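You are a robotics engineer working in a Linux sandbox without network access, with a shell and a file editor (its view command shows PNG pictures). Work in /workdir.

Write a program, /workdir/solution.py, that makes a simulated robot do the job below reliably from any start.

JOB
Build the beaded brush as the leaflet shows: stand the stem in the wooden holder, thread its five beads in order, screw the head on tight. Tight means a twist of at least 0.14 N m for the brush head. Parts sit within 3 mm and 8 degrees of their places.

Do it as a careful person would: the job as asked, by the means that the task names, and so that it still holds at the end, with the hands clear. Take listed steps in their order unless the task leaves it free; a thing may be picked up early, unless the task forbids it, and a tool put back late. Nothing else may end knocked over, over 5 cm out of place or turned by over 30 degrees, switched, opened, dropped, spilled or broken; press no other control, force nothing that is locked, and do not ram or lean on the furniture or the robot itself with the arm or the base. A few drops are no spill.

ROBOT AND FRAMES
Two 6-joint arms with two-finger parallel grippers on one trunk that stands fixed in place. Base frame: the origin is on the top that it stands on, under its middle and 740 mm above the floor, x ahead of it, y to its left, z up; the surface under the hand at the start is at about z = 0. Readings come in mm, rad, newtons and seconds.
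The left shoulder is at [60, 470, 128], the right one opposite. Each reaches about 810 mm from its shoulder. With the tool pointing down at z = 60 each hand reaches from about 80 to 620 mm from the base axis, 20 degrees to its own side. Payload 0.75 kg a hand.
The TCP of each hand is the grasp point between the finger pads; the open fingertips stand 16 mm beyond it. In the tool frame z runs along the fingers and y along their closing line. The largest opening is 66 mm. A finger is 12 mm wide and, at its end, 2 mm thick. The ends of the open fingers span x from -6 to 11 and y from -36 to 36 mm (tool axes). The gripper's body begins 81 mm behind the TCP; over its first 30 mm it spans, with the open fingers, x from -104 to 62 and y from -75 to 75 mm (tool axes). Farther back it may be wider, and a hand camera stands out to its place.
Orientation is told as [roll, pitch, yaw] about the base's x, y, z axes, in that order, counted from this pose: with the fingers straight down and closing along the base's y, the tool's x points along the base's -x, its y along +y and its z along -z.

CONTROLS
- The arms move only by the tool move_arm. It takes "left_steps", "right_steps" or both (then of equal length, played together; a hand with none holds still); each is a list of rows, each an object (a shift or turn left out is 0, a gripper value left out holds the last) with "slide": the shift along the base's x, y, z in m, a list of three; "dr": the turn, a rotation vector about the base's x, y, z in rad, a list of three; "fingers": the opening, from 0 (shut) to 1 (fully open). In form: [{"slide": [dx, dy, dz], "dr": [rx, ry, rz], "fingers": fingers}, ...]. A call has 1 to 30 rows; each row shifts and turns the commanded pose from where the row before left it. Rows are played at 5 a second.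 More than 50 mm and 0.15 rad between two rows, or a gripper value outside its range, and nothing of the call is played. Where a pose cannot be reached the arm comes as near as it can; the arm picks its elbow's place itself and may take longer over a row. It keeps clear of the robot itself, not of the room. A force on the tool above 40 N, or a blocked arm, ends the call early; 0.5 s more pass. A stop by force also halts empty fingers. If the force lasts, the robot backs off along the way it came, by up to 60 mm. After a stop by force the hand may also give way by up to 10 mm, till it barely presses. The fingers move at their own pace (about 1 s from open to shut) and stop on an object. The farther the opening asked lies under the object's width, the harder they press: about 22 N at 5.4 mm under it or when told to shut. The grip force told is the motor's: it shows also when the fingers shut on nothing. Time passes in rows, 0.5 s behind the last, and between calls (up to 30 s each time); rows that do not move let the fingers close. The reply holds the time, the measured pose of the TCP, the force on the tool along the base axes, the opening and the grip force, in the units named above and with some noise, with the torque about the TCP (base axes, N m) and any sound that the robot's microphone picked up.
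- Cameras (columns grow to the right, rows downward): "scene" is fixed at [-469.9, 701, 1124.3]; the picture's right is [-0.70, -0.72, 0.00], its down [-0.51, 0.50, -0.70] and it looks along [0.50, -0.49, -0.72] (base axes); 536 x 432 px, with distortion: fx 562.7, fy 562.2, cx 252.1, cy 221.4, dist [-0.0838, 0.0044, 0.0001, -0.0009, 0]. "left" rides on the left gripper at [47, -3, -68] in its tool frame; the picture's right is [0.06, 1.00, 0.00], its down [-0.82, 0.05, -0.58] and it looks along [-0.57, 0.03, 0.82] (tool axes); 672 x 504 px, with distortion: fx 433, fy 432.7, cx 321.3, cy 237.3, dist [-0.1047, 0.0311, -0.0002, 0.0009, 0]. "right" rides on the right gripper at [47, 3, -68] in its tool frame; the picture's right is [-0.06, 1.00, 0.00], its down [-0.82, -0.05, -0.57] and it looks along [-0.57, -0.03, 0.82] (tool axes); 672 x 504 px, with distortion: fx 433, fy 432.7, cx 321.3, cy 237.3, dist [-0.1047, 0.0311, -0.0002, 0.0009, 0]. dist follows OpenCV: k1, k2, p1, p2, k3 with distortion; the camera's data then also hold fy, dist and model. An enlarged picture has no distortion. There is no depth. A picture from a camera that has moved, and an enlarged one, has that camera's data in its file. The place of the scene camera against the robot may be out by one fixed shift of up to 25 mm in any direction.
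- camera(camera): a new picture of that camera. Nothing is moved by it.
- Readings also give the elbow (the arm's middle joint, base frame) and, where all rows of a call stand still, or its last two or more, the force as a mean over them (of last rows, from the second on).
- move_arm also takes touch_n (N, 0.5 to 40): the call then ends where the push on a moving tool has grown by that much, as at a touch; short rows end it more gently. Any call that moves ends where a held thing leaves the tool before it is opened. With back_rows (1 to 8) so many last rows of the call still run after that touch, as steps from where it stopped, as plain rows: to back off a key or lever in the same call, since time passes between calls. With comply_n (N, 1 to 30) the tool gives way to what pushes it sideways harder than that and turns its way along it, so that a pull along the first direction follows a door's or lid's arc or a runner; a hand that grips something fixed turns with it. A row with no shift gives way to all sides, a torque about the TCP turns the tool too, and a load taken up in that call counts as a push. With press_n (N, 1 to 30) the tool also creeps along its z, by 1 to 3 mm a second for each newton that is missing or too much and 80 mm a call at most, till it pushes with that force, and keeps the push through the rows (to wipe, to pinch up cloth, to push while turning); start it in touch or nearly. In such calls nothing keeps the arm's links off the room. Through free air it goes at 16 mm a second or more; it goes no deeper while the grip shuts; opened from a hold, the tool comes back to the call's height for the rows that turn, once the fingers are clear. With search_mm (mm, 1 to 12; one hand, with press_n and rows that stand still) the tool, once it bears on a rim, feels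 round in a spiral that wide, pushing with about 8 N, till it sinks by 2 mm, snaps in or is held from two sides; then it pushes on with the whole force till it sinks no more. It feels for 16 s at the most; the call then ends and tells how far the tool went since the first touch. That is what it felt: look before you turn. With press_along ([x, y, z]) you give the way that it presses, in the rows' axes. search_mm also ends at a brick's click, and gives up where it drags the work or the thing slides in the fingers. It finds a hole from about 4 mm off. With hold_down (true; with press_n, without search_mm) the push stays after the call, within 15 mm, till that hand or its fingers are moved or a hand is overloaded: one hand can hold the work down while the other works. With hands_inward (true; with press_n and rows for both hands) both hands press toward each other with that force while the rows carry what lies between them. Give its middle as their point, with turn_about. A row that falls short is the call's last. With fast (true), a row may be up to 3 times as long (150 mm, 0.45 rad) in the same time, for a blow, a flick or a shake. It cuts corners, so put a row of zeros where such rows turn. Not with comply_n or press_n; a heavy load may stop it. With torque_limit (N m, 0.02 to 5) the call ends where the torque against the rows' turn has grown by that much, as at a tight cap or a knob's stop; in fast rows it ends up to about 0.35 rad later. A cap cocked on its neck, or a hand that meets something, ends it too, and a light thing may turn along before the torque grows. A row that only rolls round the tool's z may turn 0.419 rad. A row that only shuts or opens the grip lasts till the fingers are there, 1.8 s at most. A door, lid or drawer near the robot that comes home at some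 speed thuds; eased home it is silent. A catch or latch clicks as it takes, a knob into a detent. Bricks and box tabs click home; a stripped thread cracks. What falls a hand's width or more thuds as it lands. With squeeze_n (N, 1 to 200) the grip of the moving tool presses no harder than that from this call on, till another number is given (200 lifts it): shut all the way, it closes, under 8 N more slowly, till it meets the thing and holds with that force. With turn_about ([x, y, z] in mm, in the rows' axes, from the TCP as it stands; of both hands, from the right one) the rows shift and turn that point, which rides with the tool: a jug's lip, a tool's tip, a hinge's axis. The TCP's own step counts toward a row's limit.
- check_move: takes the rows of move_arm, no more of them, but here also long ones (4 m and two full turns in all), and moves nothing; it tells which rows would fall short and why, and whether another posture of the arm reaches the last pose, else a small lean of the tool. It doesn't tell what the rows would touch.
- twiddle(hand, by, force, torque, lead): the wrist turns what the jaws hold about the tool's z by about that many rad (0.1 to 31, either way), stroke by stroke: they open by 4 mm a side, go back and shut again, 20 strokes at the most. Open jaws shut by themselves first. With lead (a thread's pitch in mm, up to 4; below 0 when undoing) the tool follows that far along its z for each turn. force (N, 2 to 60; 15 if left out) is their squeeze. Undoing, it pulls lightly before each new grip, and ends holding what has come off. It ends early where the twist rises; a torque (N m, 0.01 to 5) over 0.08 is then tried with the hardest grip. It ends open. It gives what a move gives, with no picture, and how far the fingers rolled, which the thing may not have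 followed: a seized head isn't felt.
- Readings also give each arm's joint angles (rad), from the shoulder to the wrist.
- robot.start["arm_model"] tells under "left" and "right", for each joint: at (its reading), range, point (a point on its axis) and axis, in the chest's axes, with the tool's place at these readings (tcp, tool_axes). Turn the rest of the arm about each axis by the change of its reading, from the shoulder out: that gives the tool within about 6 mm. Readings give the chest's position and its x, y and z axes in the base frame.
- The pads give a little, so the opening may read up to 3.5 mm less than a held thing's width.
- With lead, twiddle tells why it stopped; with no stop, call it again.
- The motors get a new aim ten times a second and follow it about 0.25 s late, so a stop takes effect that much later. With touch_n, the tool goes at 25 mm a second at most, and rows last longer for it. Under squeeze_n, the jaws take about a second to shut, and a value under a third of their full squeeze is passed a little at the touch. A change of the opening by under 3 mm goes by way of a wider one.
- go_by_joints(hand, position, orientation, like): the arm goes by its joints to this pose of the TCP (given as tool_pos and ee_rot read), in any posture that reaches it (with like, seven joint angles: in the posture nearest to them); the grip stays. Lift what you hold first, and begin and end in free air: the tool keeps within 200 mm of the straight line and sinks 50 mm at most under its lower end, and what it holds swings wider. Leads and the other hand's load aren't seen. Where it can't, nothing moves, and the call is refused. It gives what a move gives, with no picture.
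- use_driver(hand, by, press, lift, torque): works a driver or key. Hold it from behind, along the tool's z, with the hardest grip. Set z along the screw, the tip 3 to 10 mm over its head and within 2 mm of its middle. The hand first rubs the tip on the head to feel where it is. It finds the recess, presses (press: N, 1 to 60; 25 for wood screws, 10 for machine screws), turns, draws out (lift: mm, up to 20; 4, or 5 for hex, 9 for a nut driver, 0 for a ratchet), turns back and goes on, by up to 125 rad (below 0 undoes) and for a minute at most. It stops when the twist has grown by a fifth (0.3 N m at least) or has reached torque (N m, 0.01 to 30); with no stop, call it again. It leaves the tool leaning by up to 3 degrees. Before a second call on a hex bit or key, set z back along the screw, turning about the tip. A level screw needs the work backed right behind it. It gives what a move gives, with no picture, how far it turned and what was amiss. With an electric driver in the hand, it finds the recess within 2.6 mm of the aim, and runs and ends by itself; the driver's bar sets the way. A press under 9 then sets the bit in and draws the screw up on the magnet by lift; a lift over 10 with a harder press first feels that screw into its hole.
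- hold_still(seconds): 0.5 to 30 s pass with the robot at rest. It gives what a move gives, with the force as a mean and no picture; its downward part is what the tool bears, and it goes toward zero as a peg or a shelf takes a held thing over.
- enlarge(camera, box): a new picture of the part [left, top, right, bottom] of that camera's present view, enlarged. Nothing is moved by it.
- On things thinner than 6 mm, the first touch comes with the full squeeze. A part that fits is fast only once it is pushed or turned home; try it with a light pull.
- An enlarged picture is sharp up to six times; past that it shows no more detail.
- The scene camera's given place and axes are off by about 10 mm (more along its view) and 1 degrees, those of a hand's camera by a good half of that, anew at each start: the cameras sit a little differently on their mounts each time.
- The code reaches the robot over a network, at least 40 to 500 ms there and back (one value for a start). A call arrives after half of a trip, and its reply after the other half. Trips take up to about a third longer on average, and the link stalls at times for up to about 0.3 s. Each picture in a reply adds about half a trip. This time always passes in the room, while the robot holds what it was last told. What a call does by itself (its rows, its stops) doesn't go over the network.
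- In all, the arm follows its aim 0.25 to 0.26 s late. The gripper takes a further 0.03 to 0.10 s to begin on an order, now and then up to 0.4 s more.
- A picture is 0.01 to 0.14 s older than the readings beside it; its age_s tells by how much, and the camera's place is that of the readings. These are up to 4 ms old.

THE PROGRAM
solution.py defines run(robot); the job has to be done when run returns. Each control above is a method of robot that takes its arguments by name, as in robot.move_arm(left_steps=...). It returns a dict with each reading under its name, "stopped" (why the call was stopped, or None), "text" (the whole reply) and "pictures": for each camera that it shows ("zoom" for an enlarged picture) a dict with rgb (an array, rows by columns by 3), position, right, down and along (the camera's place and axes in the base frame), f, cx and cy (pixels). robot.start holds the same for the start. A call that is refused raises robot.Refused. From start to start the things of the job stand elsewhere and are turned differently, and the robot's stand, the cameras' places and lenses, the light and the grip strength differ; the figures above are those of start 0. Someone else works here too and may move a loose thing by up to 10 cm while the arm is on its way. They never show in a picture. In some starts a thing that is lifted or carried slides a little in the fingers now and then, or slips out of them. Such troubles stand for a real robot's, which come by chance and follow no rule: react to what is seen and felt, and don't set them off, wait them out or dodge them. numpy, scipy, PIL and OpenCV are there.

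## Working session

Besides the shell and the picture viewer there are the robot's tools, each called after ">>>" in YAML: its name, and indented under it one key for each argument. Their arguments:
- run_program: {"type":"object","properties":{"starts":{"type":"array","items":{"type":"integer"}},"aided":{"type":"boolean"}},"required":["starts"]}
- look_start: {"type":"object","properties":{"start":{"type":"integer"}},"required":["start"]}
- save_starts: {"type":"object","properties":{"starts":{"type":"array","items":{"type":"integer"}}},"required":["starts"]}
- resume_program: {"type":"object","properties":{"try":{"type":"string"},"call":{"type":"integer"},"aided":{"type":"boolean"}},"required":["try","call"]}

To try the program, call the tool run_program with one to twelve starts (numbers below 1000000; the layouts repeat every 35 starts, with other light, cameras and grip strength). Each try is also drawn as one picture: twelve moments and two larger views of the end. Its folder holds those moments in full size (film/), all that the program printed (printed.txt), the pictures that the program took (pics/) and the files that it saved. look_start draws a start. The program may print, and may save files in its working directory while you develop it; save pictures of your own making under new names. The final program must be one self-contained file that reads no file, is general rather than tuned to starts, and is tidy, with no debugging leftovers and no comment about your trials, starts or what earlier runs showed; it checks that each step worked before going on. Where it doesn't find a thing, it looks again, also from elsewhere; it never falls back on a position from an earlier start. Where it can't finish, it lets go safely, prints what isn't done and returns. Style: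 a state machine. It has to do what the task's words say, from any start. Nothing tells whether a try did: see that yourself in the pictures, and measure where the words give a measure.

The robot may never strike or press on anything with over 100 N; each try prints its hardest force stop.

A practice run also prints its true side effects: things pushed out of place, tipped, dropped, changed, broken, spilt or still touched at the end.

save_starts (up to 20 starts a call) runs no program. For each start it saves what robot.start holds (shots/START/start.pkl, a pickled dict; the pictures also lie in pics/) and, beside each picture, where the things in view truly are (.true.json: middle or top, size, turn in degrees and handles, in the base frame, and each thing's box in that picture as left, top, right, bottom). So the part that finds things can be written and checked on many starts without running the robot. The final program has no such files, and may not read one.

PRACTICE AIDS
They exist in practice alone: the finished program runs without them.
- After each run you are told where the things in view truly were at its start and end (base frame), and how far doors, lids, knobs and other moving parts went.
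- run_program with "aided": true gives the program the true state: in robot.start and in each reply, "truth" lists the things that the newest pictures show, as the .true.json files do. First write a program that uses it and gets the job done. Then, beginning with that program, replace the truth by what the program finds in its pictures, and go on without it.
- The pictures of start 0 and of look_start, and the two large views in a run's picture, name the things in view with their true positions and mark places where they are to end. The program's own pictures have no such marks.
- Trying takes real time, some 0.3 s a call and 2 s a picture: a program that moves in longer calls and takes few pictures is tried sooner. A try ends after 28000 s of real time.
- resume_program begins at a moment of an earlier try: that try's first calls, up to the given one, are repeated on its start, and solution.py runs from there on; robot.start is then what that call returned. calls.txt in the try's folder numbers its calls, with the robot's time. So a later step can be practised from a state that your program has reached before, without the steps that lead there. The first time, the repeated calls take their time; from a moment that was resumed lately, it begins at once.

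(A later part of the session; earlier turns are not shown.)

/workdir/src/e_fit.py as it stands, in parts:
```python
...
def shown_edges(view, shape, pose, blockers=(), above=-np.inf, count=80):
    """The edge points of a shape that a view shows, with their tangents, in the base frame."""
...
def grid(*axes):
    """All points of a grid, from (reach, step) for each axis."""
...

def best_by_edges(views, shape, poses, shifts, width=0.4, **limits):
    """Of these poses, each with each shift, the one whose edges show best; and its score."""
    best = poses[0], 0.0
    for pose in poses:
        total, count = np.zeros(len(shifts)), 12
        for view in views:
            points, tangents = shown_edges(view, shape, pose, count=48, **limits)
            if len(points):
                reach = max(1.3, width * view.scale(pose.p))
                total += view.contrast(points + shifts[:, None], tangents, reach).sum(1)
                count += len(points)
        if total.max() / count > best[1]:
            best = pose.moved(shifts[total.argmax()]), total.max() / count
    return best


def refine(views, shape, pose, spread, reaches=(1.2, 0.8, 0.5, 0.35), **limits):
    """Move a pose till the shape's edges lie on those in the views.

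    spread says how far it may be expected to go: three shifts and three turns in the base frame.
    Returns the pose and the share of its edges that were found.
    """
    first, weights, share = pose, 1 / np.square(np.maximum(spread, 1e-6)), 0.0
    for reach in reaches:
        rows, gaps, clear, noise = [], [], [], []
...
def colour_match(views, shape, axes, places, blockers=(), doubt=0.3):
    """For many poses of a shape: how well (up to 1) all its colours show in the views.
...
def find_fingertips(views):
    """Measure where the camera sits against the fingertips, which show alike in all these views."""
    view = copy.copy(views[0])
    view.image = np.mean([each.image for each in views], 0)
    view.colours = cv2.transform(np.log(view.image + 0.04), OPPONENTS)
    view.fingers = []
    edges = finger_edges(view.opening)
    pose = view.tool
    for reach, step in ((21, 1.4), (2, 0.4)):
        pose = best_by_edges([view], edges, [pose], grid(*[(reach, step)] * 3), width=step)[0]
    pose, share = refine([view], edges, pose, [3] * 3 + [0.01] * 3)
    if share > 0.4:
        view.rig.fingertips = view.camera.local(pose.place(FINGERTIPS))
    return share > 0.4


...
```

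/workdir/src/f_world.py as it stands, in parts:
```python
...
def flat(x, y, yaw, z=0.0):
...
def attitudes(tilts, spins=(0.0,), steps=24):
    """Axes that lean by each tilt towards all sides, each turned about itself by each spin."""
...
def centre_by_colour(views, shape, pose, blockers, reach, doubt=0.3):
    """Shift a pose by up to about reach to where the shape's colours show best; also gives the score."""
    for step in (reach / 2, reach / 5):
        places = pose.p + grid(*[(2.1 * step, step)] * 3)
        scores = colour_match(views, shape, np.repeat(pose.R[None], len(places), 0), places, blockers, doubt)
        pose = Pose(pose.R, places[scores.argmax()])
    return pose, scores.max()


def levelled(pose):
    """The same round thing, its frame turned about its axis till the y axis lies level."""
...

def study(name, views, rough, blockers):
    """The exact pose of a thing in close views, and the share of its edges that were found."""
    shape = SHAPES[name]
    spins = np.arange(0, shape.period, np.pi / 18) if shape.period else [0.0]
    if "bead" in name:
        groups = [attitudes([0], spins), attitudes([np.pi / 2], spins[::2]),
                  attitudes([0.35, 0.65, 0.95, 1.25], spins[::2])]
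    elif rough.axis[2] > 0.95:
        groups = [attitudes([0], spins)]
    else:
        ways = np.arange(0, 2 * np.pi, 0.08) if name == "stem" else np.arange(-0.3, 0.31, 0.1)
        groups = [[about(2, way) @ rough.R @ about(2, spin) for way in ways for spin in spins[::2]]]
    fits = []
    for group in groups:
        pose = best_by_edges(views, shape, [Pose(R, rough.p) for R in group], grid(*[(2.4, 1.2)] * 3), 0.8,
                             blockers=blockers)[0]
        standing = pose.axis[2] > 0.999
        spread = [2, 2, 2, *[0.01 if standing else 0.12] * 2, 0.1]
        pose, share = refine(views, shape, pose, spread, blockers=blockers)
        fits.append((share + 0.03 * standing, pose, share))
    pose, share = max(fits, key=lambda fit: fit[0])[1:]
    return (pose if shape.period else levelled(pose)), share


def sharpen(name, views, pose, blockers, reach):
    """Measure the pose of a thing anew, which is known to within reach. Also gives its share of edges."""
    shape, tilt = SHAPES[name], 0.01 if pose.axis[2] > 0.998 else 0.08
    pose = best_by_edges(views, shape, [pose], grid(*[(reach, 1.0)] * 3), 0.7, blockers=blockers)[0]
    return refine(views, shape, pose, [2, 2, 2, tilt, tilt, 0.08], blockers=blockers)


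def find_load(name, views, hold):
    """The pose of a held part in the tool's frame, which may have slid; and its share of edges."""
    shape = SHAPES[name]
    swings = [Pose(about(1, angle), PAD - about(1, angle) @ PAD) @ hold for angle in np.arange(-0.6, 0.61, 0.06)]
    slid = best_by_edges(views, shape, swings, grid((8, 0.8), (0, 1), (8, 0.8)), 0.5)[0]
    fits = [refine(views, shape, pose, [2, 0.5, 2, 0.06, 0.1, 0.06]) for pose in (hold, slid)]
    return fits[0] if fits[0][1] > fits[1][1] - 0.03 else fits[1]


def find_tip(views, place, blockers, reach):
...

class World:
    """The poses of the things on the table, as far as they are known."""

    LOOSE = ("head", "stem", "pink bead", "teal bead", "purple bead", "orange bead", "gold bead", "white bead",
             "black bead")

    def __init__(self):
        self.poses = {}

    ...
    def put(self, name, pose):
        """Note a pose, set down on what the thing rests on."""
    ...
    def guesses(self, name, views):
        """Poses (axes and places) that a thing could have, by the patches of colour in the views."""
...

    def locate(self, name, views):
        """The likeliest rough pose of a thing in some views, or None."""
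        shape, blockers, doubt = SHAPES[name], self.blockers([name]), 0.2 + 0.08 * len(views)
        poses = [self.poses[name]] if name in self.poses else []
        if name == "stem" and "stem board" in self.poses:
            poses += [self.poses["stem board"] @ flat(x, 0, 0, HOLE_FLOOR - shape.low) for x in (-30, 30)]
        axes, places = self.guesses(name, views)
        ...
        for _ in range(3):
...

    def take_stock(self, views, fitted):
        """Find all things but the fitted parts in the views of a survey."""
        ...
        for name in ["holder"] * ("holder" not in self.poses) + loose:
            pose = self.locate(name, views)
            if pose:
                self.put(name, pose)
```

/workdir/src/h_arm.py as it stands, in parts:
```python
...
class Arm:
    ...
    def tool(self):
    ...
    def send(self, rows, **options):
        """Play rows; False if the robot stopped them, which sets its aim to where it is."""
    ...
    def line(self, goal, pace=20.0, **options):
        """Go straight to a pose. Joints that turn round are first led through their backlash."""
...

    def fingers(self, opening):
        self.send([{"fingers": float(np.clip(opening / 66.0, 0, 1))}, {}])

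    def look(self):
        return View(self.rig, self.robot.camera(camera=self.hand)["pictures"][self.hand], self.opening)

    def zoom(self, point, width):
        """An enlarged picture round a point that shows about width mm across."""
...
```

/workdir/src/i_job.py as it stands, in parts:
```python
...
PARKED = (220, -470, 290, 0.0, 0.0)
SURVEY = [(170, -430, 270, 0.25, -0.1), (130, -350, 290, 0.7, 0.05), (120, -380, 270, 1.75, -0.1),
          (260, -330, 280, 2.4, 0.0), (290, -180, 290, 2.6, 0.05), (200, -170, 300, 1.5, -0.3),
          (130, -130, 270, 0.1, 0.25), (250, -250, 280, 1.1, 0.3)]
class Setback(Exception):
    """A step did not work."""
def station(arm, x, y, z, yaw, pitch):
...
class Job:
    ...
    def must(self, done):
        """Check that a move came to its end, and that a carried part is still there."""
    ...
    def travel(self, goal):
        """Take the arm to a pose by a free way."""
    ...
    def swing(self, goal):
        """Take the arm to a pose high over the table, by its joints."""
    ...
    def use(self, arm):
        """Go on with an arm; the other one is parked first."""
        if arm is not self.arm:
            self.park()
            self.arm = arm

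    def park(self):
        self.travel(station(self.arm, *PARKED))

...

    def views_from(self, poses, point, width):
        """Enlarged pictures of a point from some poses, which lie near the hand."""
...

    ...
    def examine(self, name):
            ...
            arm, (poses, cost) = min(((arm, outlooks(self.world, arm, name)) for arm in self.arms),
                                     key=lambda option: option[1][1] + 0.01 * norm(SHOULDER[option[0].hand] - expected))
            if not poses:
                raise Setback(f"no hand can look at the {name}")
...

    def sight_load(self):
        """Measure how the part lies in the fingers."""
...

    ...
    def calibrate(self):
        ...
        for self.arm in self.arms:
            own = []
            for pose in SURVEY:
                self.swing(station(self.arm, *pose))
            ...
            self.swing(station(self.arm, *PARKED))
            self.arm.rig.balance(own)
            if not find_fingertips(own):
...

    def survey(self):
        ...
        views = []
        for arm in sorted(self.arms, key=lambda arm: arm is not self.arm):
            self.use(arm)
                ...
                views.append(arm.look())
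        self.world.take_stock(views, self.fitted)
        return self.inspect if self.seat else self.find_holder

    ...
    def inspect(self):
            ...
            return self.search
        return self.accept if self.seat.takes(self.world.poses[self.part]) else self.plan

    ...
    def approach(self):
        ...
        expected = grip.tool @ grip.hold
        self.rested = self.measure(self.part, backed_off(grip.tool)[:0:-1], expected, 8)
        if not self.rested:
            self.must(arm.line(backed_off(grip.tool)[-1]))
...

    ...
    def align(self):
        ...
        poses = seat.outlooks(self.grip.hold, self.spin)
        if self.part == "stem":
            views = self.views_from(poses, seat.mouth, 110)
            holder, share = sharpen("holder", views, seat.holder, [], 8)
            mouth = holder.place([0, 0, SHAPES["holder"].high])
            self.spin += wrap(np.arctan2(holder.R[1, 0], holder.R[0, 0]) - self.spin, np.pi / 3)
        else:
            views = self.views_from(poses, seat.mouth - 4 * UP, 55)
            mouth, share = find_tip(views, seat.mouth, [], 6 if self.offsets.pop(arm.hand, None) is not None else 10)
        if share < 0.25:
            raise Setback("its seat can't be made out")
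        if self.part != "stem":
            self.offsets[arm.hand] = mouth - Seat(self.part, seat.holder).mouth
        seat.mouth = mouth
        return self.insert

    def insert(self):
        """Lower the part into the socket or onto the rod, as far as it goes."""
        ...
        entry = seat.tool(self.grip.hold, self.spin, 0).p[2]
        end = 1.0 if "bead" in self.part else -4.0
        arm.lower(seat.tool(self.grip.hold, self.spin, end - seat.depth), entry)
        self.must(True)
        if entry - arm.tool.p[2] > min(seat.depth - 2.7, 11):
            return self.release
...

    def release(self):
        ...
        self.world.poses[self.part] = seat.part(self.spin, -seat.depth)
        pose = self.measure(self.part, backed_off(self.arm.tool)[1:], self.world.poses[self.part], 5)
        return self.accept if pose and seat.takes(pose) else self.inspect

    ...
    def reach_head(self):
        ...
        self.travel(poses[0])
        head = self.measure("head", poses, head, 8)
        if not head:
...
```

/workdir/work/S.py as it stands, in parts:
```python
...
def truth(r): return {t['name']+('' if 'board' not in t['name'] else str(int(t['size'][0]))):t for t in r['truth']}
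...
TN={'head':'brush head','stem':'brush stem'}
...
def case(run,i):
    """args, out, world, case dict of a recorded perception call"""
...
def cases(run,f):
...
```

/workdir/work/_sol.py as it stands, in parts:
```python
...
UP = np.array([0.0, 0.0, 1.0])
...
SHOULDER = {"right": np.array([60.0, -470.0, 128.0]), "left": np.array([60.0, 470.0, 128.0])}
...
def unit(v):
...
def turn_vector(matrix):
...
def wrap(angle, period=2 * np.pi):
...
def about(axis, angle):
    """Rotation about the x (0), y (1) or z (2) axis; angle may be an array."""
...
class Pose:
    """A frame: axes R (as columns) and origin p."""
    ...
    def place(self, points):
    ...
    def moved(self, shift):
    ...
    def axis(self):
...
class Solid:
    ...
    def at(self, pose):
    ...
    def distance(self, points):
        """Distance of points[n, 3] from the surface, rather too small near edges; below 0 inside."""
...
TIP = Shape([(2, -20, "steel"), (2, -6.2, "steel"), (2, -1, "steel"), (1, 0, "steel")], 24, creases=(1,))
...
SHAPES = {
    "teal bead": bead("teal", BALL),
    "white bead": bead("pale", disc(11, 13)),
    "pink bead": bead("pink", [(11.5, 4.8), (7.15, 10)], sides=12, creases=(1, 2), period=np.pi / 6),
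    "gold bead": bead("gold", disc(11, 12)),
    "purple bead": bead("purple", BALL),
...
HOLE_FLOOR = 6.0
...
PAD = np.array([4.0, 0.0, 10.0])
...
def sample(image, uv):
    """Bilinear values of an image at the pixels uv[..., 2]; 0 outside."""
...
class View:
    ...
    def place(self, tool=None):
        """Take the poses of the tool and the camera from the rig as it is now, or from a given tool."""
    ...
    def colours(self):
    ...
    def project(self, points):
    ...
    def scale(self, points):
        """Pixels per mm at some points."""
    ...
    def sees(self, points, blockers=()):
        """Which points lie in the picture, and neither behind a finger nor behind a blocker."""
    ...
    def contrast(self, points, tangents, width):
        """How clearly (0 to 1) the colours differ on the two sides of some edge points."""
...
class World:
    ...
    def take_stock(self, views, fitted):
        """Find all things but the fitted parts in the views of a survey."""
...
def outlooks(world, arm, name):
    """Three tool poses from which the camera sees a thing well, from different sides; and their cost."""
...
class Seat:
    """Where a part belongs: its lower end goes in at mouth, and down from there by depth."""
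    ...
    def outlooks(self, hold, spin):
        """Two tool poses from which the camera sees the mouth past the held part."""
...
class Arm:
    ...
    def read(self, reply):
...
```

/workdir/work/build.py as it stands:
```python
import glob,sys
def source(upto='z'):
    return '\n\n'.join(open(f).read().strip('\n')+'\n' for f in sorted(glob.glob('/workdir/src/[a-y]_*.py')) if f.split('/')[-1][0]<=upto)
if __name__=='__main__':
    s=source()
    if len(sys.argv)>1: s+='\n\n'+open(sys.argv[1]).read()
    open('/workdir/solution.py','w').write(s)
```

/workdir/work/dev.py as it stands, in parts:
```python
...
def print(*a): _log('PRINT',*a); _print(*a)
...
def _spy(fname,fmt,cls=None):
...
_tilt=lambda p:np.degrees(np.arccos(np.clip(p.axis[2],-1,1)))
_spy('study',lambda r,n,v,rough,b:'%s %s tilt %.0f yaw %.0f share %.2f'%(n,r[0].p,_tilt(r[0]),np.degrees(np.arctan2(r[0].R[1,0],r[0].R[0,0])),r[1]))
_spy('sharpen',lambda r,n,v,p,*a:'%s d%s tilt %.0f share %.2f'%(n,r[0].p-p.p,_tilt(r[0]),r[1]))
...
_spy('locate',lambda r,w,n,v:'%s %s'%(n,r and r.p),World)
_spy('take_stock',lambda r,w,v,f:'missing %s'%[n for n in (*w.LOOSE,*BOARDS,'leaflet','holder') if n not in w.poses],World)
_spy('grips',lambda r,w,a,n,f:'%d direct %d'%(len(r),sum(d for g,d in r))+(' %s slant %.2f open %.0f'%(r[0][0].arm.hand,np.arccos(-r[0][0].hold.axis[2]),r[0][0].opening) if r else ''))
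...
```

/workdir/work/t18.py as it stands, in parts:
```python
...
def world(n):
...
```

View /tmp/a.png

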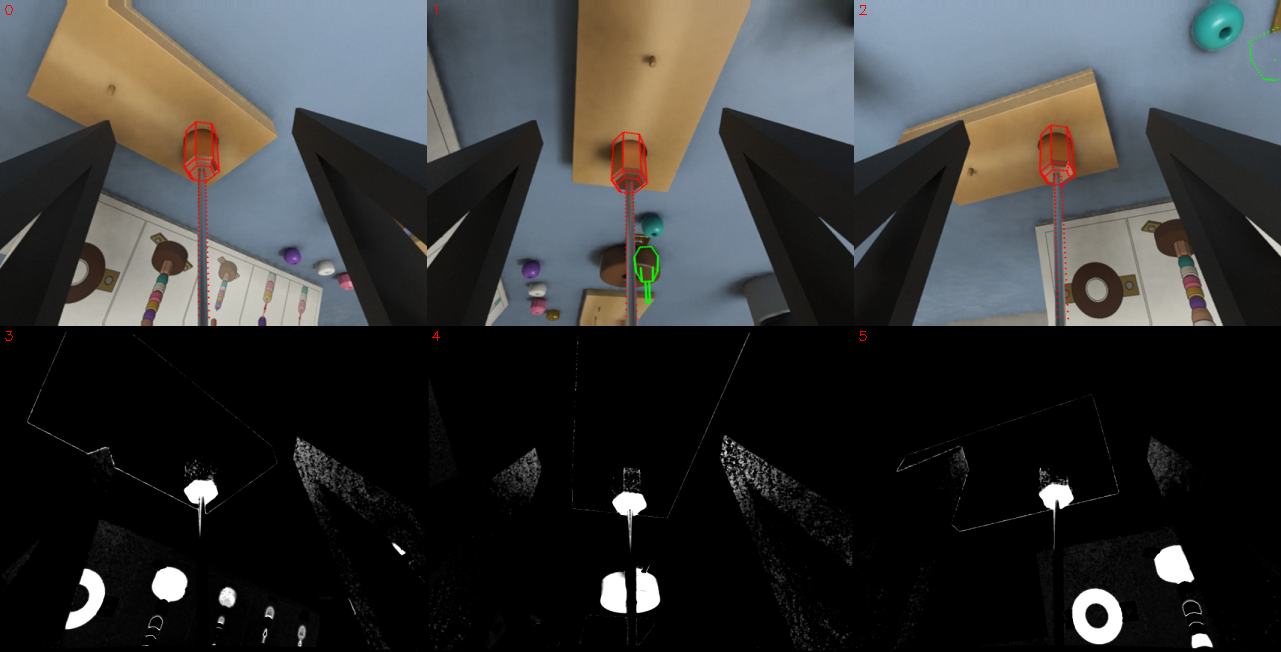

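```bash
cd /workdir; python3 - <<'E'
def sub(f,a,b):
    s=open(f).read(); assert s.count(a)==1,(f,a,s.count(a)); open(f,'w').write(s.replace(a,b))
def cut(f,a,b,new):
    s=open(f).read(); i=s.index(a); j=s.index(b,i) if b else len(s); open(f,'w').write(s[:i]+new+s[j:])
f='src/e_fit.py'
cut(f,'def best_by_edges','def refine','''def best_by_edges(views, shape, pose, shifts, width=0.4, **limits):
    """The pose with the one of these shifts at which its edges show best; and their score, up to 1."""
    total, count = np.zeros(len(shifts)), 12
    for view in views:
        points, tangents = shown_edges(view, shape, pose, count=48, **limits)
        if len(points):
            reach = max(1.3, width * view.scale(pose.p))
            total += view.contrast(points + shifts[:, None], tangents, reach).sum(1)
            count += len(points)
    return pose.moved(shifts[total.argmax()] * (total.max() > 0)), total.max() / count


def best_of(fits, count=1):
    """The best of some pairs (pose, score)."""
    return sorted(fits, key=lambda fit: -fit[1])[:count]


def cube(reach, step):
    return grid(*[(reach, step)] * 3)


''')
sub(f,'best_by_edges([view], edges, [pose], grid(*[(reach, step)] * 3), width=step)','best_by_edges([view], edges, pose, cube(reach, step), width=step)')
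f='src/f_world.py'
sub(f,'grid(*[(2.1 * step, step)] * 3)','cube(2.1 * step, step)')
cut(f,'def study','class World','''def study(name, views, rough, blockers):
    """The exact pose of a thing in close views, whichever way it rests near a rough pose."""
    shape = SHAPES[name]
    spins = np.arange(0, shape.period, np.pi / 12) if shape.period else [0.0]
    groups = [(attitudes([0], spins), 8)]
    if "bead" in name:
        groups += [(attitudes(tilts, spins), 4) for tilts in ([np.pi / 2], [0.3, 0.55], [0.8, 1.05, 1.3])]
    elif rough.axis[2] < 0.95 and name == "stem":
        groups = [(attitudes([tilt], spins[::2], 42), 6) for tilt in (1.35, 1.6, 1.8, 2.0)]
    elif rough.axis[2] < 0.95:
        groups = [([about(2, way) @ rough.R @ about(1, tilt) for way in np.arange(-3, 4) * 0.1
                    for tilt in np.arange(-2, 3) * 0.12], 6)]
    fits = []
    for group, reach in groups:
        coarse = [best_by_edges(views, shape, Pose(R, rough.p), cube(reach, 2), 1.3, blockers=blockers) for R in group]
        for pose, _ in best_of(coarse, 3):
            standing = pose.axis[2] > 0.999
            pose = best_by_edges(views, shape, pose, cube(2, 1), 0.7, blockers=blockers)[0]
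            pose, share = refine(views, shape, pose, [2, 2, 2, *[0.01 if standing else 0.15] * 2, 0.15],
                                 (2.0, 1.2, 1.2, 0.8, 0.5, 0.35), blockers=blockers)
            fits.append((pose, share + 0.03 * standing))
    pose = best_of(fits)[0][0]
    return pose if shape.period else levelled(pose)


def shows(name, views, pose, blockers):
    """Whether a thing with this pose shows in two views at least, by its edges and by its colours."""
    shape, likeness, showing = SHAPES[name], [], set()
    for view in views:
        for colour, skin in shape.skin.items():
            points, normals = pose.place(skin[:, 0]), skin[:, 1] @ pose.R.T
            seen = ((normals * unit(view.camera.p - points)).sum(1) > 0.4) & view.sees(points, blockers)
            if seen.sum() > 5:
                likeness += list(sample(view.likeness(colour), view.project(points[seen])))
                showing.add(view)
    edges = best_by_edges(views, shape, pose, cube(0, 1), 0.5, blockers=blockers)[1]
    return len(showing) > 1 and np.mean(likeness) > 0.3 and edges > 0.36


def sharpen(name, views, pose, blockers, reach):
    """Measure the pose of a thing anew, which is known to within reach; None if it is not there."""
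    shape, tilt = SHAPES[name], 0.01 if pose.axis[2] > 0.998 else 0.08
    pose = best_by_edges(views, shape, pose, cube(reach, 1), 0.7, blockers=blockers)[0]
    pose = refine(views, shape, pose, [2, 2, 2, tilt, tilt, 0.08], blockers=blockers)[0]
    return pose if shows(name, views, pose, blockers) else None


def find_load(name, views, hold):
    """The pose of a held part in the tool's frame, which may have slid; and its share of edges."""
    shape = SHAPES[name]
    swings = [Pose(about(1, angle), PAD - about(1, angle) @ PAD) @ hold for angle in np.arange(-0.6, 0.61, 0.06)]
    slid = best_of(best_by_edges(views, shape, pose, grid((8, 0.8), (0, 1), (8, 0.8)), 0.5) for pose in swings)[0][0]
    fits = [refine(views, shape, pose, [2, 0.5, 2, 0.06, 0.1, 0.06]) for pose in (hold, slid)]
    return fits[0] if fits[0][1] > fits[1][1] - 0.03 else fits[1]


def find_tip(views, place, reach):
    """Where the rod ends, within reach of a place; None if it is not there."""
    pose = flat(*place[:2], 0, place[2])
    pose = best_by_edges(views, TIP, pose, cube(reach, 0.6), 0.4, above=pose.p[2] - 9)[0]
    pose, share = refine(views, TIP, pose, [1, 1, 1, 0.01, 0.01, 0], (0.6, 0.4, 0.3), above=pose.p[2] - 12)
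    return pose.p if share > 0.3 else None


''')
cut(f,'    def locate','    def take_stock','''    def candidates(self, name, views):
        """Rough poses that a thing may have by the colours in some views, the likeliest first."""
        shape, blockers, doubt = SHAPES[name], self.blockers([name]), 0.2 + 0.08 * len(views)
        poses = [self.poses[name]] if name in self.poses else []
        if name == "stem" and "stem board" in self.poses:
            poses += [self.poses["stem board"] @ flat(x, 0, 0, HOLE_FLOOR - shape.low) for x in (-30, 30)]
        axes, places = self.guesses(name, views)
        free = np.all([solid.distance(places) > 0 for solid in blockers], 0)
        axes, places = axes[free], places[free]
        scores = colour_match(views, shape, axes, places, blockers, doubt)
        for _ in range(3):
            if scores.max(initial=0) > 0.05:
                poses.append(Pose(axes[scores.argmax()], places[scores.argmax()]))
                scores[norm(places - poses[-1].p, axis=1) < 15] = 0
        fits = best_of([centre_by_colour(views, shape, pose, blockers, 4.0, doubt) for pose in poses], 3)
        return [pose for pose, score in fits if score > 0.2]

    def recognise(self, name, views):
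        """The exact pose of a thing in close views, where it was or nearby; None if it does not show."""
        blockers = self.blockers([name])
        for rough in [self.poses[name], *self.candidates(name, views)]:
            pose = study(name, views, rough, blockers)
            if shows(name, views, pose, blockers):
                return pose
        return None

''')
sub(f,'''            pose = self.locate(name, views)
            if pose:
                self.put(name, pose)''','''            for pose in self.candidates(name, views)[:1]:
                self.put(name, pose)''')
E
cd work; export OMP_NUM_THREADS=1 OPENBLAS_NUM_THREADS=1; cat > t26.py <<'E'
from S import *
import S
tilt=lambda p:np.degrees(np.arccos(np.clip(p.axis[2],-1,1)))
for run,ids in [('020_start5',[1,3,6,8,13,18,28,33]+cases('020_start5','locate')[10:18]),('020_start15',[14])]:
  for i in ids:
    a,o,w,c=case(run,i); w,name,views=a; t=time.time()
    p=w.recognise(name,views); T=views[1].truth.get(TN.get(name,name),{})
    if p: print(i,name,p.place([0,0,44*(name=='stem')]),'%.0f'%tilt(p),T.get('centre'),T.get('tilt'),'edges %.2f t %.1f'%(best_by_edges(views,SHAPES[name],p,cube(0,1),.5,blockers=w.blockers([name]))[1],time.time()-t))
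    else: print(i,name,None,T)
E
python3 t26.py
```

```text
1 holder [234.45 -51.25  10.42] 0 None None edges 0.60 t 0.6
3 stem [ 270.76 -231.94   65.9 ] 0 [268.0, -230.0, 68.0] 0 edges 0.50 t 0.7
6 stem None {'name': 'brush stem', 'centre': [249.0, -173.0, 19.0], 'size': [18.0, 21.0, 124.0], 'yaw': 103.0, 'tilt': 106, 'foot_top_z': [-7.0, 44.0]}
8 stem [ 255.12 -174.4    13.81] 106 [249.0, -173.0, 19.0] 106 edges 0.37 t 8.0
13 stem [ 252.65 -174.44   16.42] 106 [249.0, -173.0, 19.0] 106 edges 0.51 t 8.0
18 stem [ 252.8  -174.21   16.04] 106 [249.0, -173.0, 19.0] 106 edges 0.51 t 8.1
28 stem [ 252.77 -174.29   15.87] 106 [249.0, -173.0, 19.0] 106 edges 0.51 t 7.6
33 stem [ 252.64 -174.34   16.31] 106 [249.0, -173.0, 19.0] 106 edges 0.50 t 7.7
44 teal bead [ 165.63 -153.05    7.31] 0 [162.0, -152.0, 9.0] 0 edges 0.66 t 2.2
46 teal bead [ 166.41 -152.98    6.76] 0 [162.0, -152.0, 9.0] 0 edges 0.67 t 1.3
57 white bead [343.2   53.74   5.41] 0 [337.0, 55.0, 7.0] 0 edges 0.56 t 1.2
68 pink bead [343.92 112.67   8.79] 0 [337.0, 114.0, 10.0] 0 edges 0.54 t 3.0
79 gold bead [323.5  175.11   4.39] 0 [317.0, 177.0, 6.0] 0 edges 0.73 t 1.1
90 purple bead [345.94 -18.38   6.79] 0 [341.0, -17.0, 9.0] 0 edges 0.63 t 1.2
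101 head [ 169.7  -332.71   32.03] 0 [167.0, -332.0, 35.0] 0 edges 0.50 t 0.5
114 head [234.45 -51.21 161.18] 1 [230.0, -50.0, 163.0] 0 edges 0.51 t 0.6
14 stem [226.41 -51.36  71.83] 0 [230.0, -50.0, 72.0] 0 edges 0.50 t 0.4
```

```bash
cd /workdir; cat > work/ed.py <<'E'
def sub(f,a,b):
    f='/workdir/'+f; s=open(f).read(); assert s.count(a)==1,(f,a,s.count(a)); open(f,'w').write(s.replace(a,b))
def cut(f,a,b,new):
    f='/workdir/'+f; s=open(f).read(); i=s.index(a); j=s.index(b,i) if b else len(s); open(f,'w').write(s[:i]+new+s[j:])
E
cd work; python3 - <<'E'
from ed import *
f='src/i_job.py'
cut(f,'    def views_from','    def sight_load','''    def sweep(self):
        """Take the parked arm over its half of the table and back; gives its pictures."""
        views = []
        for pose in SURVEY:
            self.swing(station(self.arm, *pose))
            views.append(self.arm.look())
        self.swing(station(self.arm, *PARKED))
        return views

    def views_from(self, poses, point, width):
        """Enlarged pictures of a point from some poses, which lie near the hand."""
        views = []
        for pose in poses:
            self.must(self.arm.line(pose))
            views.append(self.arm.zoom(point, width))
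            if self.carrying:
                views[-1].fingers.append(SHAPES[self.part].solid.at(views[-1].tool @ self.grip.hold))
        return views

    def measure(self, name, poses, expected):
        """The exact pose of a thing that lies about where it is expected, seen from some poses; or None."""
        views = self.views_from(poses, expected.p, 55 + 3 * SHAPES[name].high)
        return sharpen(name, views, expected, self.world.blockers([name]), 9)

    def examine(self, name):
        """Look at a thing from three sides and note its pose; False if it is not there."""
        for _ in range(3):
            expected = self.world.poses[name].p
            arm, (poses, cost) = min(((arm, outlooks(self.world, arm, name)) for arm in self.arms),
                                     key=lambda option: option[1][1] + 0.01 * norm(SHOULDER[option[0].hand] - expected))
            if not poses:
                raise Setback(f"no hand can look at the {name}")
            self.use(arm)
            arm.fingers(66)
            views = []
            for pose in poses:
                self.travel(pose)
                views.append(arm.look())
            pose = self.world.recognise(name, views)
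            if not pose:
                return False
            self.world.put(name, pose)
            if norm(pose.p - expected) < 20:
                return True
        return False

''')
cut(f,'''            own = []
''','''            self.arm.rig.balance''','''            own = self.sweep()
''')
cut(f,'''        for arm in sorted(self.arms, key=lambda arm: arm is not self.arm):''','''        self.world.take_stock(views, self.fitted)
        return self.inspect if''','''        self.park()
        for self.arm in self.arms:
            self.arm.fingers(66)
            views += self.sweep()
''')
sub(f,'expected, 8)\n        if not self.rested','expected)\n        if not self.rested')
cut(f,'''        if self.part == "stem":
            views = self.views_from(poses, seat.mouth, 110)''','''    def insert''','''        if self.part == "stem":
            holder = self.measure("holder", poses, seat.holder)
            if not holder:
                raise Setback("the socket can't be made out")
            seat.mouth = holder.place([0, 0, SHAPES["holder"].high])
            self.spin += wrap(np.arctan2(holder.R[1, 0], holder.R[0, 0]) - self.spin, np.pi / 3)
        else:
            reach = 10 if self.offsets.pop(arm.hand, None) is None else 5
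            tip = find_tip(self.views_from(poses, seat.mouth - 4 * UP, 55), seat.mouth, reach)
            if tip is None:
                raise Setback("the rod's tip can't be made out")
            seat.mouth, self.offsets[arm.hand] = tip, tip - Seat(self.part, seat.holder).mouth
        return self.insert

''')
sub(f,'end = 1.0 if "bead" in self.part else -4.0','end = -1.0 if self.part == "head" else 1.0')
sub(f,'if entry - arm.tool.p[2] > min(seat.depth - 2.7, 11):','if entry - arm.tool.p[2] > min(seat.depth - 2.7, 9):')
sub(f,'self.world.poses[self.part], 5)','self.world.poses[self.part])')
sub(f,'poses, head, 8)','poses, head)')
f='src/h_arm.py'
cut(f,'    def fingers','    def look','''    def fingers(self, opening):
        """Open or shut the fingers; they are told anew if a stop has halted them."""
        any(self.send([{"fingers": float(np.clip(opening / 66.0, 0, 1))}, {}]) for _ in range(3))

''')
f='work/dev.py'
cut(f,"_spy('study'","_spy('take_stock'","""_pp=lambda r:'%s tilt %.0f yaw %.0f'%(r.p,_tilt(r),np.degrees(np.arctan2(r.R[1,0],r.R[0,0])))
_ed=lambda n,v,p,b:' edges %.2f'%best_by_edges(v,SHAPES[n],p,cube(0,1),.5,blockers=b)[1]
_spy('sharpen',lambda r,n,v,p,b,*a:'%s '%n+('d%s tilt %.0f'%(r.p-p.p,_tilt(r))+_ed(n,v,r,b) if r else 'NONE'))
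_spy('find_load',lambda r,n,v,h:'d%s turn %s share %.2f'%(r[0].p-h.p,np.degrees(turn_vector(r[0].R@h.R.T)),r[1]))
_spy('find_tip',lambda r,v,p,*s:'d%s'%(r-p) if r is not None else 'NONE')
_spy('recognise',lambda r,w,n,v:'%s '%n+(_pp(r)+_ed(n,v,r,w.blockers([n])) if r else 'NONE'),World)
""")
E
cat > t27.py <<'E'
from S import *
for run in ['020_start5']:
  for i in cases(run,'find_tip'):
    a,o,w,c=case(run,i); t=time.time()
    print(i,o[0]-a[1],[find_tip(a[0],a[1]+d,10)-o[0] for d in ([0,0,0],[4,-5,6],[-5,3,-6])],'%.1f'%(time.time()-t))
E
export OMP_NUM_THREADS=1 OPENBLAS_NUM_THREADS=1; python3 t27.py; grep -A14 "^INSERT" ../runs/020_start5/log.txt | grep "lower\|truth" | cut -c1-250 | head -30
```

```text
53 [-0.59 -0.54 -1.8 ] [array([ 0.  ,  0.01, -0.01]), array([-0.01, -0.02,  0.02]), array([ 0.02,  0.03, -0.07])] 1.0
64 [ 0.27  0.07 -0.57] [array([ 0.02,  0.04, -0.04]), array([ 0.01,  0.02, -0.02]), array([ 0.01,  0.02, -0.02])] 0.9
75 [-0.24  1.64 -1.53] [array([ 0.01, -0.02, -0.02]), array([ 0.43, -1.34, -1.3 ]), array([-0.01,  0.01,  0.01])] 0.8
86 [ 0.31 -0.74 -0.69] [array([ 0.01, -0.02, -0.02]), array([ 0.01, -0.03, -0.03]), array([-0.,  0.,  0.])] 0.7
97 [-0.01  0.13 -0.08] [array([ -0.39,   8.37, -10.09]), array([-0.,  0.,  0.]), array([ -0.05,   7.77, -10.79])] 0.9
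108 [-0.35 -0.21  1.3 ] [array([-0.  , -0.01,  0.01]), array([ 0.01,  0.01, -0.03]), array([ 0.02,  0.03, -0.05])] 0.9
    lower False 15:0.7/2 11:1.8/4 6:0.0/4 4:0.2/5 3:1.0/4 -2:0.9/4 -3:0.5/5 -6:0.5/5 -7:0.1/4 -8:0.1/6 -10:0.2/6 -13:0.4/4 -14:0.2/7 -14:0.5/11 -14:0.6/13
    truth [233.0, -52.0, 107.0] tilt 2 yaw -150.0 open 19.2 twist -0.09 turned 0.0
    truth [230.0, -50.0, 72.0] tilt 0 yaw -150.0 open 39.2 twist -0.02 turned 0.0
    truth [162.0, -152.0, 9.0] tilt 0 yaw -160.0 open 65.9 twist -0.05 turned 0.0
    lower True 18:1.5/-1 13:2.5/1 9:1.3/5 6:1.0/5 4:1.2/6 1:0.7/6 -2:0.2/5 -4:0.1/5 -6:0.5/6 -8:0.2/4 -11:0.4/3 -16:0.4/4 -24:0.2/6 -31:0.4/6 -37:0.4/5 -44:0.1/5 -50:1.0/6 -57:0.7/6 -65:0.6/4 -72:0.7/5 -79:1.2/5 -83:0.6/3 -84:1.2/5 -86:0.4/5 -86:0.6/
    truth [230.0, -52.0, 165.0] tilt 0 yaw -128.0 open 19.2 twist 0.07 turned 0.0
    truth [230.0, -50.0, 55.0] tilt 0 yaw -128.0 open 39.2 twist 0.02 turned 0.0
    truth [337.0, 55.0, 7.0] tilt 0 yaw 116.0 open 65.9 twist 0.02 turned 0.0
    lower True 12:1.1/-2 11:1.8/6 6:0.7/5 3:0.3/2 0:1.0/6 -2:1.0/5 -4:0.7/2 -5:2.0/5 -7:0.9/3 -9:1.3/5 -11:0.4/4 -17:0.8/5 -24:0.4/5 -31:0.7/5 -38:0.9/6 -45:0.5/6 -52:0.6/5 -58:0.2/6 -65:1.2/5 -68:0.5/6 -69:0.6/5
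    truth [230.0, -53.0, 159.0] tilt 1 yaw 114.0 open 20.7 twist -0.06 turned 0.0
    truth [230.0, -50.0, 71.0] tilt 0 yaw 114.0 open 39.6 twist -0.02 turned 0.0
    truth [337.0, 114.0, 10.0] tilt 0 yaw 62.0 open 65.9 twist 0.07 turned 0.0
    lower True 17:2.1/5 9:0.8/5 8:0.4/4 2:0.8/4 -2:1.1/2 -2:1.4/2 -3:0.7/3 -4:0.3/3 -6:0.2/4 -8:0.6/4 -8:0.6/2 -13:0.8/4 -19:0.7/3 -26:0.8/4 -34:1.0/4 -41:1.0/5 -48:1.3/4 -50:1.2/4 -51:1.2/4 -53:0.9/4 -57:1.5/3
    truth [229.0, -49.0, 164.0] tilt 0 yaw 46.0 open 21.5 twist 0.00 turned 0.0
    truth [229.0, -50.0, 87.0] tilt 0 yaw 45.0 open 41.4 twist 0.08 turned 0.0
    truth [317.0, 177.0, 6.0] tilt 0 yaw 35.0 open 65.9 twist 0.01 turned 0.0
    lower True 19:0.8/-3 15:1.0/4 7:0.4/3 6:0.7/3 3:0.3/3 -1:1.1/3 -2:0.2/-0 -3:1.7/1 -2:0.9/3 -7:0.9/1 -10:0.9/4 -15:0.5/5 -23:0.5/5 -29:0.3/4 -31:0.5/4 -32:0.6/5 -37:1.1/0
    truth [229.0, -48.0, 164.0] tilt 0 yaw -42.0 open 20.7 twist 0.05 turned 0.0
    truth [230.0, -49.0, 103.0] tilt 0 yaw -43.0 open 40.0 twist 0.02 turned 0.0
    truth [341.0, -17.0, 9.0] tilt 0 yaw 175.0 open 65.9 twist 0.01 turned 0.0
    lower True 21:0.8/-4 16:0.5/4 12:1.2/5 8:0.6/5 6:0.1/5 2:1.4/5 0:0.4/3 -5:0.6/4 -6:0.5/3 -8:0.5/4 -9:1.2/5 -16:1.5/5 -19:0.4/-3 -21:0.9/3 -21:0.5/2 -24:0.8/4
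    truth [229.0, -49.0, 169.0] tilt 1 yaw 158.0 open 19.6 twist 0.02 turned 0.0
    truth [230.0, -50.0, 118.0] tilt 0 yaw 158.0 open 39.6 twist 0.00 turned 0.0
    truth [167.0, -332.0, 35.0] tilt 0 yaw 81.0 open 65.9 twist -0.03 turned 0.0
    lower False 17:0.0/-2 14:1.6/6 10:0.3/5 5:0.7/5 3:0.6/6 1:0.8/2 -0:0.6/6 -3:0.4/5 -6:0.4/5 -7:1.1/5 -7:1.3/12
    truth [230.0, -53.0, 191.0] tilt 0 yaw -178.0 open 28.1 twist 0.01 turned 0.0
    truth [230.0, -50.0, 163.0] tilt 0 yaw -177.0 open 45.1 twist -0.02 turned 0.0
    truth [230.0, -50.0, 163.0] tilt 0 yaw -177.0 open 50.3 twist -0.04 turned 0.0
```

```bash
cd /workdir/work; python3 - <<'E'
from ed import *
cut('src/f_world.py','def find_tip','class World','''def find_tip(views, place, reach):
    """Where the rod ends, within reach of a place; None if it is not there."""
    fits = []
    for z in place[2] + np.arange(-reach + 1, reach, 2.0):
        pose = best_by_edges(views, TIP, flat(*place[:2], 0, z), grid((reach, 0.5), (reach, 0.5), (0.7, 0.7)), 0.35,
                             above=z - 9)[0]
        fits.append(refine(views, TIP, pose, [1, 1, 1, 0.01, 0.01, 0], (0.6, 0.4, 0.3), above=z - 9))
    pose, share = best_of(fits)[0]
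    return pose.p if share > 0.35 else None


''')
E
cat > t27.py <<'E'
from S import *
import _sol
bo=_sol.best_of
def spy(f,*a):
    r=bo(f,9); print('   ',' '.join('%.2f(%.1f)'%(s,norm(p.p-r[0][0].p)) for p,s in r[:5])); return bo(f,*a)
_sol.best_of=spy
for run in ['020_start5']:
  for i in cases(run,'find_tip'):
    a,o,w,c=case(run,i); t=time.time()
    print(i,o[0]-a[1],[find_tip(a[0],a[1]+d,10)-o[0] for d in ([0,0,0],[-5,3,-6])],'%.1f'%(time.time()-t))
E
export OMP_NUM_THREADS=1 OPENBLAS_NUM_THREADS=1; python3 t27.py
```

```text
    0.61(0.0) 0.60(0.1) 0.47(3.5) 0.40(4.7) 0.40(6.0)
    0.61(0.0) 0.60(0.1) 0.47(3.5) 0.40(6.0) 0.39(4.8)
53 [-0.59 -0.54 -1.8 ] [array([-0.01, -0.01,  0.01]), array([-0.01, -0.01,  0.01])] 1.2
    0.64(0.0) 0.64(0.1) 0.44(1.7) 0.44(3.7) 0.34(10.0)
    0.64(0.0) 0.64(0.1) 0.44(1.7) 0.44(3.7) 0.35(5.1)
64 [ 0.27  0.07 -0.57] [array([-0.01, -0.01,  0.02]), array([-0.01, -0.01,  0.02])] 1.1
    0.65(0.0) 0.65(0.0) 0.50(4.0) 0.50(3.6) 0.47(8.8)
    0.65(0.0) 0.65(0.0) 0.51(8.9) 0.50(4.0) 0.50(3.6)
75 [-0.24  1.64 -1.53] [array([-0.01,  0.01,  0.01]), array([-0.01,  0.01,  0.01])] 1.1
    0.62(0.0) 0.62(0.1) 0.62(0.1) 0.52(8.5) 0.37(9.8)
    0.62(0.0) 0.62(0.1) 0.62(0.1) 0.53(8.7) 0.52(8.6)
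86 [ 0.31 -0.74 -0.69] [array([ 0.03, -0.06, -0.07]), array([ 0.03, -0.06, -0.07])] 1.0
    0.61(0.0) 0.59(0.0) 0.39(7.0) 0.39(12.7) 0.38(4.9)
    0.61(0.0) 0.59(0.0) 0.45(15.4) 0.41(14.1) 0.40(13.3)
97 [-0.01  0.13 -0.08] [array([ 0.01, -0.03, -0.03]), array([ 0.01, -0.03, -0.03])] 1.0
    0.71(0.0) 0.70(0.1) 0.65(0.1) 0.46(4.0) 0.34(6.2)
    0.71(0.0) 0.70(0.1) 0.65(0.1) 0.42(15.0) 0.41(15.8)
108 [-0.35 -0.21  1.3 ] [array([-0.  , -0.  ,  0.01]), array([-0.  , -0.  ,  0.01])] 1.2
```

```bash
cd /workdir; python3 work/build.py work/dev.py && python3 -c "import solution"; ls -l --time-style=full-iso runs/020_start*/log.txt; nproc
```

```text
-rw-r--r-- 1 agent agent  3068 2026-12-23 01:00:06.168853353 +0000 runs/020_start1/log.txt
-rw-r--r-- 1 agent agent  3490 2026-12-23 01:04:22.064390056 +0000 runs/020_start15/log.txt
-rw-r--r-- 1 agent agent  3201 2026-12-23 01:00:03.040735181 +0000 runs/020_start2/log.txt
-rw-r--r-- 1 agent agent 15420 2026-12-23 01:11:26.110299033 +0000 runs/020_start5/log.txt
2
```

>>> run_program:
  starts: [1,2,0,17,23,4]
  aided: true

```text
start 1: the program ran to its end; ended at 544 s after 527 calls; force stops 0; side effects: none; picture: runs/021_start1/film.png
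truly, at the start (base frame, mm): brush stem middle [160.0, -186.0, 68.0], turned -115.0 degrees; teal bead middle [112.0, 137.0, 9.0], turned -55.0 degrees; white bead middle [305.0, -39.0, 7.0], turned 90.0 degrees; pink bead middle [108.0, 214.0, 10.0], turned -54.0 degrees; gold bead middle [378.0, 0.0, 6.0], turned -108.0 degrees; purple bead middle [352.0, 82.0, 9.0], turned -20.0 degrees; brush head middle [138.0, -28.0, 35.0], turned 43.0 degrees; leaflet middle [519.0, -71.0, 133.0], turned -90.0 degrees; parts board middle [220.0, 210.0, 9.0], turned -90.0 degrees; parts board middle [147.0, -213.0, 12.0], turned -115.0 degrees; black bead middle [195.0, 235.0, 17.0], turned -90.0 degrees; orange bead middle [245.0, 260.0, 19.0], turned -90.0 degrees
truly, at the end (base frame, mm): brush stem middle [230.0, 0.0, 72.0], turned -91.0 degrees; teal bead middle [229.0, -1.0, 55.0], turned -74.0 degrees; white bead middle [230.0, 0.0, 70.0], turned 76.0 degrees; pink bead middle [229.0, 0.0, 87.0], turned -1.0 degrees; gold bead middle [230.0, 0.0, 103.0], turned -84.0 degrees; purple bead middle [230.0, -1.0, 118.0], turned -19.0 degrees; brush head middle [230.0, 0.0, 163.0], turned 42.0 degrees; orange bead middle [245.0, 260.0, 19.0], turned -90.0 degrees; black bead middle [195.0, 235.0, 17.0], turned -90.0 degrees; parts board middle [147.0, -213.0, 12.0], turned -115.0 degrees; parts board middle [220.0, 210.0, 9.0], turned -90.0 degrees
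head: no free way
head: no free way
head: no free way
head: no free way
head: no free way
head: no free way
head: no free way
head: no free way
head: no free way
head: no free way
head: no free way
head: no free way
head: no free way
Not done: the head is not tight.

start 2: the program ran to its end; ended at 728 s after 695 calls; force stops 0; side effects: none; picture: runs/021_start2/film.png
truly, at the start (base frame, mm): brush stem middle [110.0, -169.0, 68.0], turned -115.0 degrees; teal bead middle [275.0, -112.0, 9.0], turned -3.0 degrees; white bead middle [97.0, 177.0, 7.0], turned 74.0 degrees; pink bead middle [212.0, 306.0, 10.0], turned 79.0 degrees; gold bead middle [66.0, 232.0, 6.0], turned -107.0 degrees; purple bead middle [84.0, 60.0, 9.0], turned 23.0 degrees; brush head middle [306.0, -38.0, 35.0], turned -90.0 degrees; orange bead middle [245.0, 210.0, 19.0], turned -90.0 degrees; black bead middle [195.0, 185.0, 17.0], turned -90.0 degrees; parts board middle [220.0, 160.0, 9.0], turned -90.0 degrees; leaflet middle [478.0, -104.0, 133.0], turned -86.0 degrees; parts board middle [97.0, -196.0, 12.0], turned -115.0 degrees
truly, at the end (base frame, mm): brush stem middle [230.0, -50.0, 72.0], turned -94.0 degrees; teal bead middle [231.0, -50.0, 55.0], turned -3.0 degrees; white bead middle [231.0, -50.0, 70.0], turned 33.0 degrees; pink bead middle [231.0, -50.0, 87.0], turned 116.0 degrees; gold bead middle [230.0, -51.0, 103.0], turned -149.0 degrees; purple bead middle [230.0, -51.0, 118.0], turned 49.0 degrees; brush head middle [230.0, -50.0, 161.0], turned -112.0 degrees; orange bead middle [245.0, 210.0, 19.0], turned -90.0 degrees; black bead middle [195.0, 185.0, 17.0], turned -90.0 degrees; parts board middle [97.0, -195.0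, 12.0], turned -115.0 degrees; parts board middle [220.0, 160.0, 9.0], turned -90.0 degrees
teal bead: the rod's tip can't be made out
teal bead: the rod's tip can't be made out
teal bead: the rod's tip can't be made out
The brush is built.

start 0: the program ran to its end; ended at 905 s after 623 calls; force stops 0; side effects: none; picture: runs/021_start0/film.png
truly, at the start (base frame, mm): brush stem middle [240.0, -150.0, 68.0], turned -80.0 degrees; teal bead middle [246.0, -65.0, 9.0], turned 41.0 degrees; white bead middle [50.0, 209.0, 7.0], turned 92.0 degrees; pink bead middle [78.0, -111.0, 10.0], turned -174.0 degrees; gold bead middle [143.0, -29.0, 11.0], turned -158.0 degrees; purple bead middle [106.0, -172.0, 9.0], turned 105.0 degrees; brush head middle [174.0, -338.0, 35.0], turned 41.0 degrees; parts board middle [246.0, -180.0, 12.0], turned -80.0 degrees; leaflet middle [449.0, -47.0, 133.0], turned -83.0 degrees; orange bead middle [195.0, 210.0, 19.0], turned -90.0 degrees; black bead middle [145.0, 185.0, 17.0], turned -90.0 degrees; parts board middle [170.0, 160.0, 9.0], turned -90.0 degrees
truly, at the end (base frame, mm): brush stem middle [180.0, -50.0, 72.0], turned 30.0 degrees; teal bead middle [180.0, -49.0, 55.0], turned -5.0 degrees; white bead middle [180.0, -50.0, 71.0], turned 53.0 degrees; pink bead middle [180.0, -49.0, 87.0], turned 120.0 degrees; gold bead middle [143.0, -29.0, 11.0], turned -158.0 degrees; purple bead middle [106.0, -172.0, 9.0], turned 105.0 degrees; brush head middle [174.0, -338.0, 35.0], turned 41.0 degrees; orange bead middle [195.0, 210.0, 19.0], turned -90.0 degrees; black bead middle [145.0, 185.0, 17.0], turned -90.0 degrees; parts board middle [246.0, -180.0, 12.0], turned -80.0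 degrees; parts board middle [170.0, 160.0, 9.0], turned -90.0 degrees
gold bead: no grip is free
gold bead: no grip is free
gold bead: no grip is free
gold bead: looking again
gold bead: no grip is free
gold bead: looking again
gold bead: no grip is free
gold bead: looking again
gold bead: no grip is free
gold bead: looking again
gold bead: no grip is free
gold bead: looking again
gold bead: no grip is free
gold bead: looking again
Not done: the gold bead is not fitted, the purple bead is not fitted, the head is not fitted, the head is not tight.

start 17: the program ran to its end; ended at 667 s after 582 calls; force stops 0; side effects: none; picture: runs/021_start17/film.png
truly, at the start (base frame, mm): brush stem middle [296.0, -217.0, 68.0], turned -87.0 degrees; teal bead middle [209.0, -230.0, 9.0], turned -31.0 degrees; white bead middle [153.0, -91.0, 7.0], turned -16.0 degrees; pink bead middle [317.0, -146.0, 11.0], turned 97.0 degrees; gold bead middle [187.0, -24.0, 6.0], turned 120.0 degrees; purple bead middle [163.0, 166.0, 9.0], turned -19.0 degrees; brush head middle [301.0, -406.0, 35.0], turned -131.0 degrees; parts board middle [297.0, -247.0, 12.0], turned -87.0 degrees; orange bead middle [295.0, 160.0, 19.0], turned -90.0 degrees; black bead middle [245.0, 135.0, 17.0], turned -90.0 degrees
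truly, at the end (base frame, mm): brush stem middle [280.0, -100.0, 72.0], turned 26.0 degrees; teal bead middle [280.0, -100.0, 55.0], turned 13.0 degrees; white bead middle [280.0, -100.0, 70.0], turned -77.0 degrees; pink bead middle [280.0, -100.0, 87.0], turned 54.0 degrees; gold bead middle [280.0, -100.0, 103.0], turned 128.0 degrees; purple bead middle [280.0, -101.0, 118.0], turned -30.0 degrees; brush head middle [280.0, -100.0, 161.0], turned -113.0 degrees; parts board middle [297.0, -247.0, 12.0], turned -86.0 degrees; orange bead middle [295.0, 160.0, 19.0], turned -90.0 degrees; black bead middle [245.0, 135.0, 17.0], turned -90.0 degrees
The brush is built.

start 23: the program ran to its end; ended at 1128 s after 863 calls; force stops 0; side effects: none; picture: runs/021_start23/film.png
truly, at the start (base frame, mm): brush stem middle [236.0, -270.0, 68.0], turned -69.0 degrees; teal bead middle [142.0, 2.0, 9.0], turned -103.0 degrees; white bead middle [341.0, -99.0, 7.0], turned -95.0 degrees; pink bead middle [294.0, -4.0, 10.0], turned -84.0 degrees; gold bead middle [165.0, 221.0, 6.0], turned 67.0 degrees; purple bead middle [334.0, -159.0, 9.0], turned -91.0 degrees; brush head middle [134.0, -294.0, 15.0], turned -76.0 degrees; parts board middle [270.0, 110.0, 9.0], turned -90.0 degrees; black bead middle [245.0, 135.0, 17.0], turned -90.0 degrees; orange bead middle [295.0, 160.0, 19.0], turned -90.0 degrees; leaflet middle [518.0, -42.0, 133.0], turned -83.0 degrees; parts board middle [247.0, -298.0, 12.0], turned -69.0 degrees
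truly, at the end (base frame, mm): brush stem middle [280.0, -100.0, 72.0], turned -90.0 degrees; teal bead middle [280.0, -101.0, 55.0], turned -151.0 degrees; white bead middle [279.0, -100.0, 70.0], turned 151.0 degrees; pink bead middle [279.0, -101.0, 87.0], turned -135.0 degrees; gold bead middle [279.0, -100.0, 103.0], turned 180.0 degrees; purple bead middle [280.0, -100.0, 118.0], turned 150.0 degrees; brush head middle [173.0, -140.0, 15.0], turned -166.0 degrees; parts board middle [245.0, -299.0, 12.0], turned -68.0 degrees; orange bead middle [295.0, 160.0, 19.0], turned -90.0 degrees; black bead middle [245.0, 135.0, 17.0], turned -90.0 degrees
pink bead: the rod's tip can't be made out
pink bead: the rod's tip can't be made out
pink bead: the rod's tip can't be made out
pink bead: the rod's tip can't be made out
gold bead: looking again
head: the rod's tip can't be made out
head: the rod's tip can't be made out
head: the rod's tip can't be made out
head: the rod's tip can't be made out
head: the rod's tip can't be made out
head: the rod's tip can't be made out
head: the rod's tip can't be made out
head: the rod's tip can't be made out
Not done: the head is not fitted, the head is not tight.

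start 4: the program ran to its end; ended at 764 s after 562 calls; force stops 0; side effects: none; picture: runs/021_start4/film.png
truly, at the start (base frame, mm): brush stem middle [128.0, -296.0, 68.0], turned -90.0 degrees; teal bead middle [256.0, 165.0, 19.0], turned 17.0 degrees; white bead middle [54.0, -168.0, 7.0], turned 108.0 degrees; pink bead middle [126.0, 85.0, 10.0], turned -11.0 degrees; gold bead middle [278.0, -93.0, 6.0], turned 49.0 degrees; purple bead middle [310.0, -144.0, 9.0], turned 143.0 degrees; brush head middle [114.0, -199.0, 35.0], turned 113.0 degrees; parts board middle [128.0, -326.0, 12.0], turned -90.0 degrees; orange bead middle [286.0, 133.0, 19.0], turned -113.0 degrees; black bead middle [231.0, 130.0, 17.0], turned -113.0 degrees; leaflet middle [472.0, -83.0, 133.0], turned -87.0 degrees; parts board middle [244.0, 97.0, 9.0], turned -113.0 degrees
truly, at the end (base frame, mm): brush stem middle [180.0, -100.0, 72.0], turned -93.0 degrees; teal bead middle [180.0, -100.0, 55.0], turned 17.0 degrees; white bead middle [180.0, -100.0, 70.0], turned 173.0 degrees; pink bead middle [180.0, -100.0, 87.0], turned -7.0 degrees; gold bead middle [180.0, -100.0, 103.0], turned 63.0 degrees; purple bead middle [180.0, -100.0, 118.0], turned 135.0 degrees; brush head middle [180.0, -100.0, 161.0], turned 28.0 degrees; black bead middle [236.0, 132.0, 17.0], turned -114.0 degrees; orange bead middle [292.0, 134.0, 19.0], turned -115.0 degrees
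The brush is built.
```

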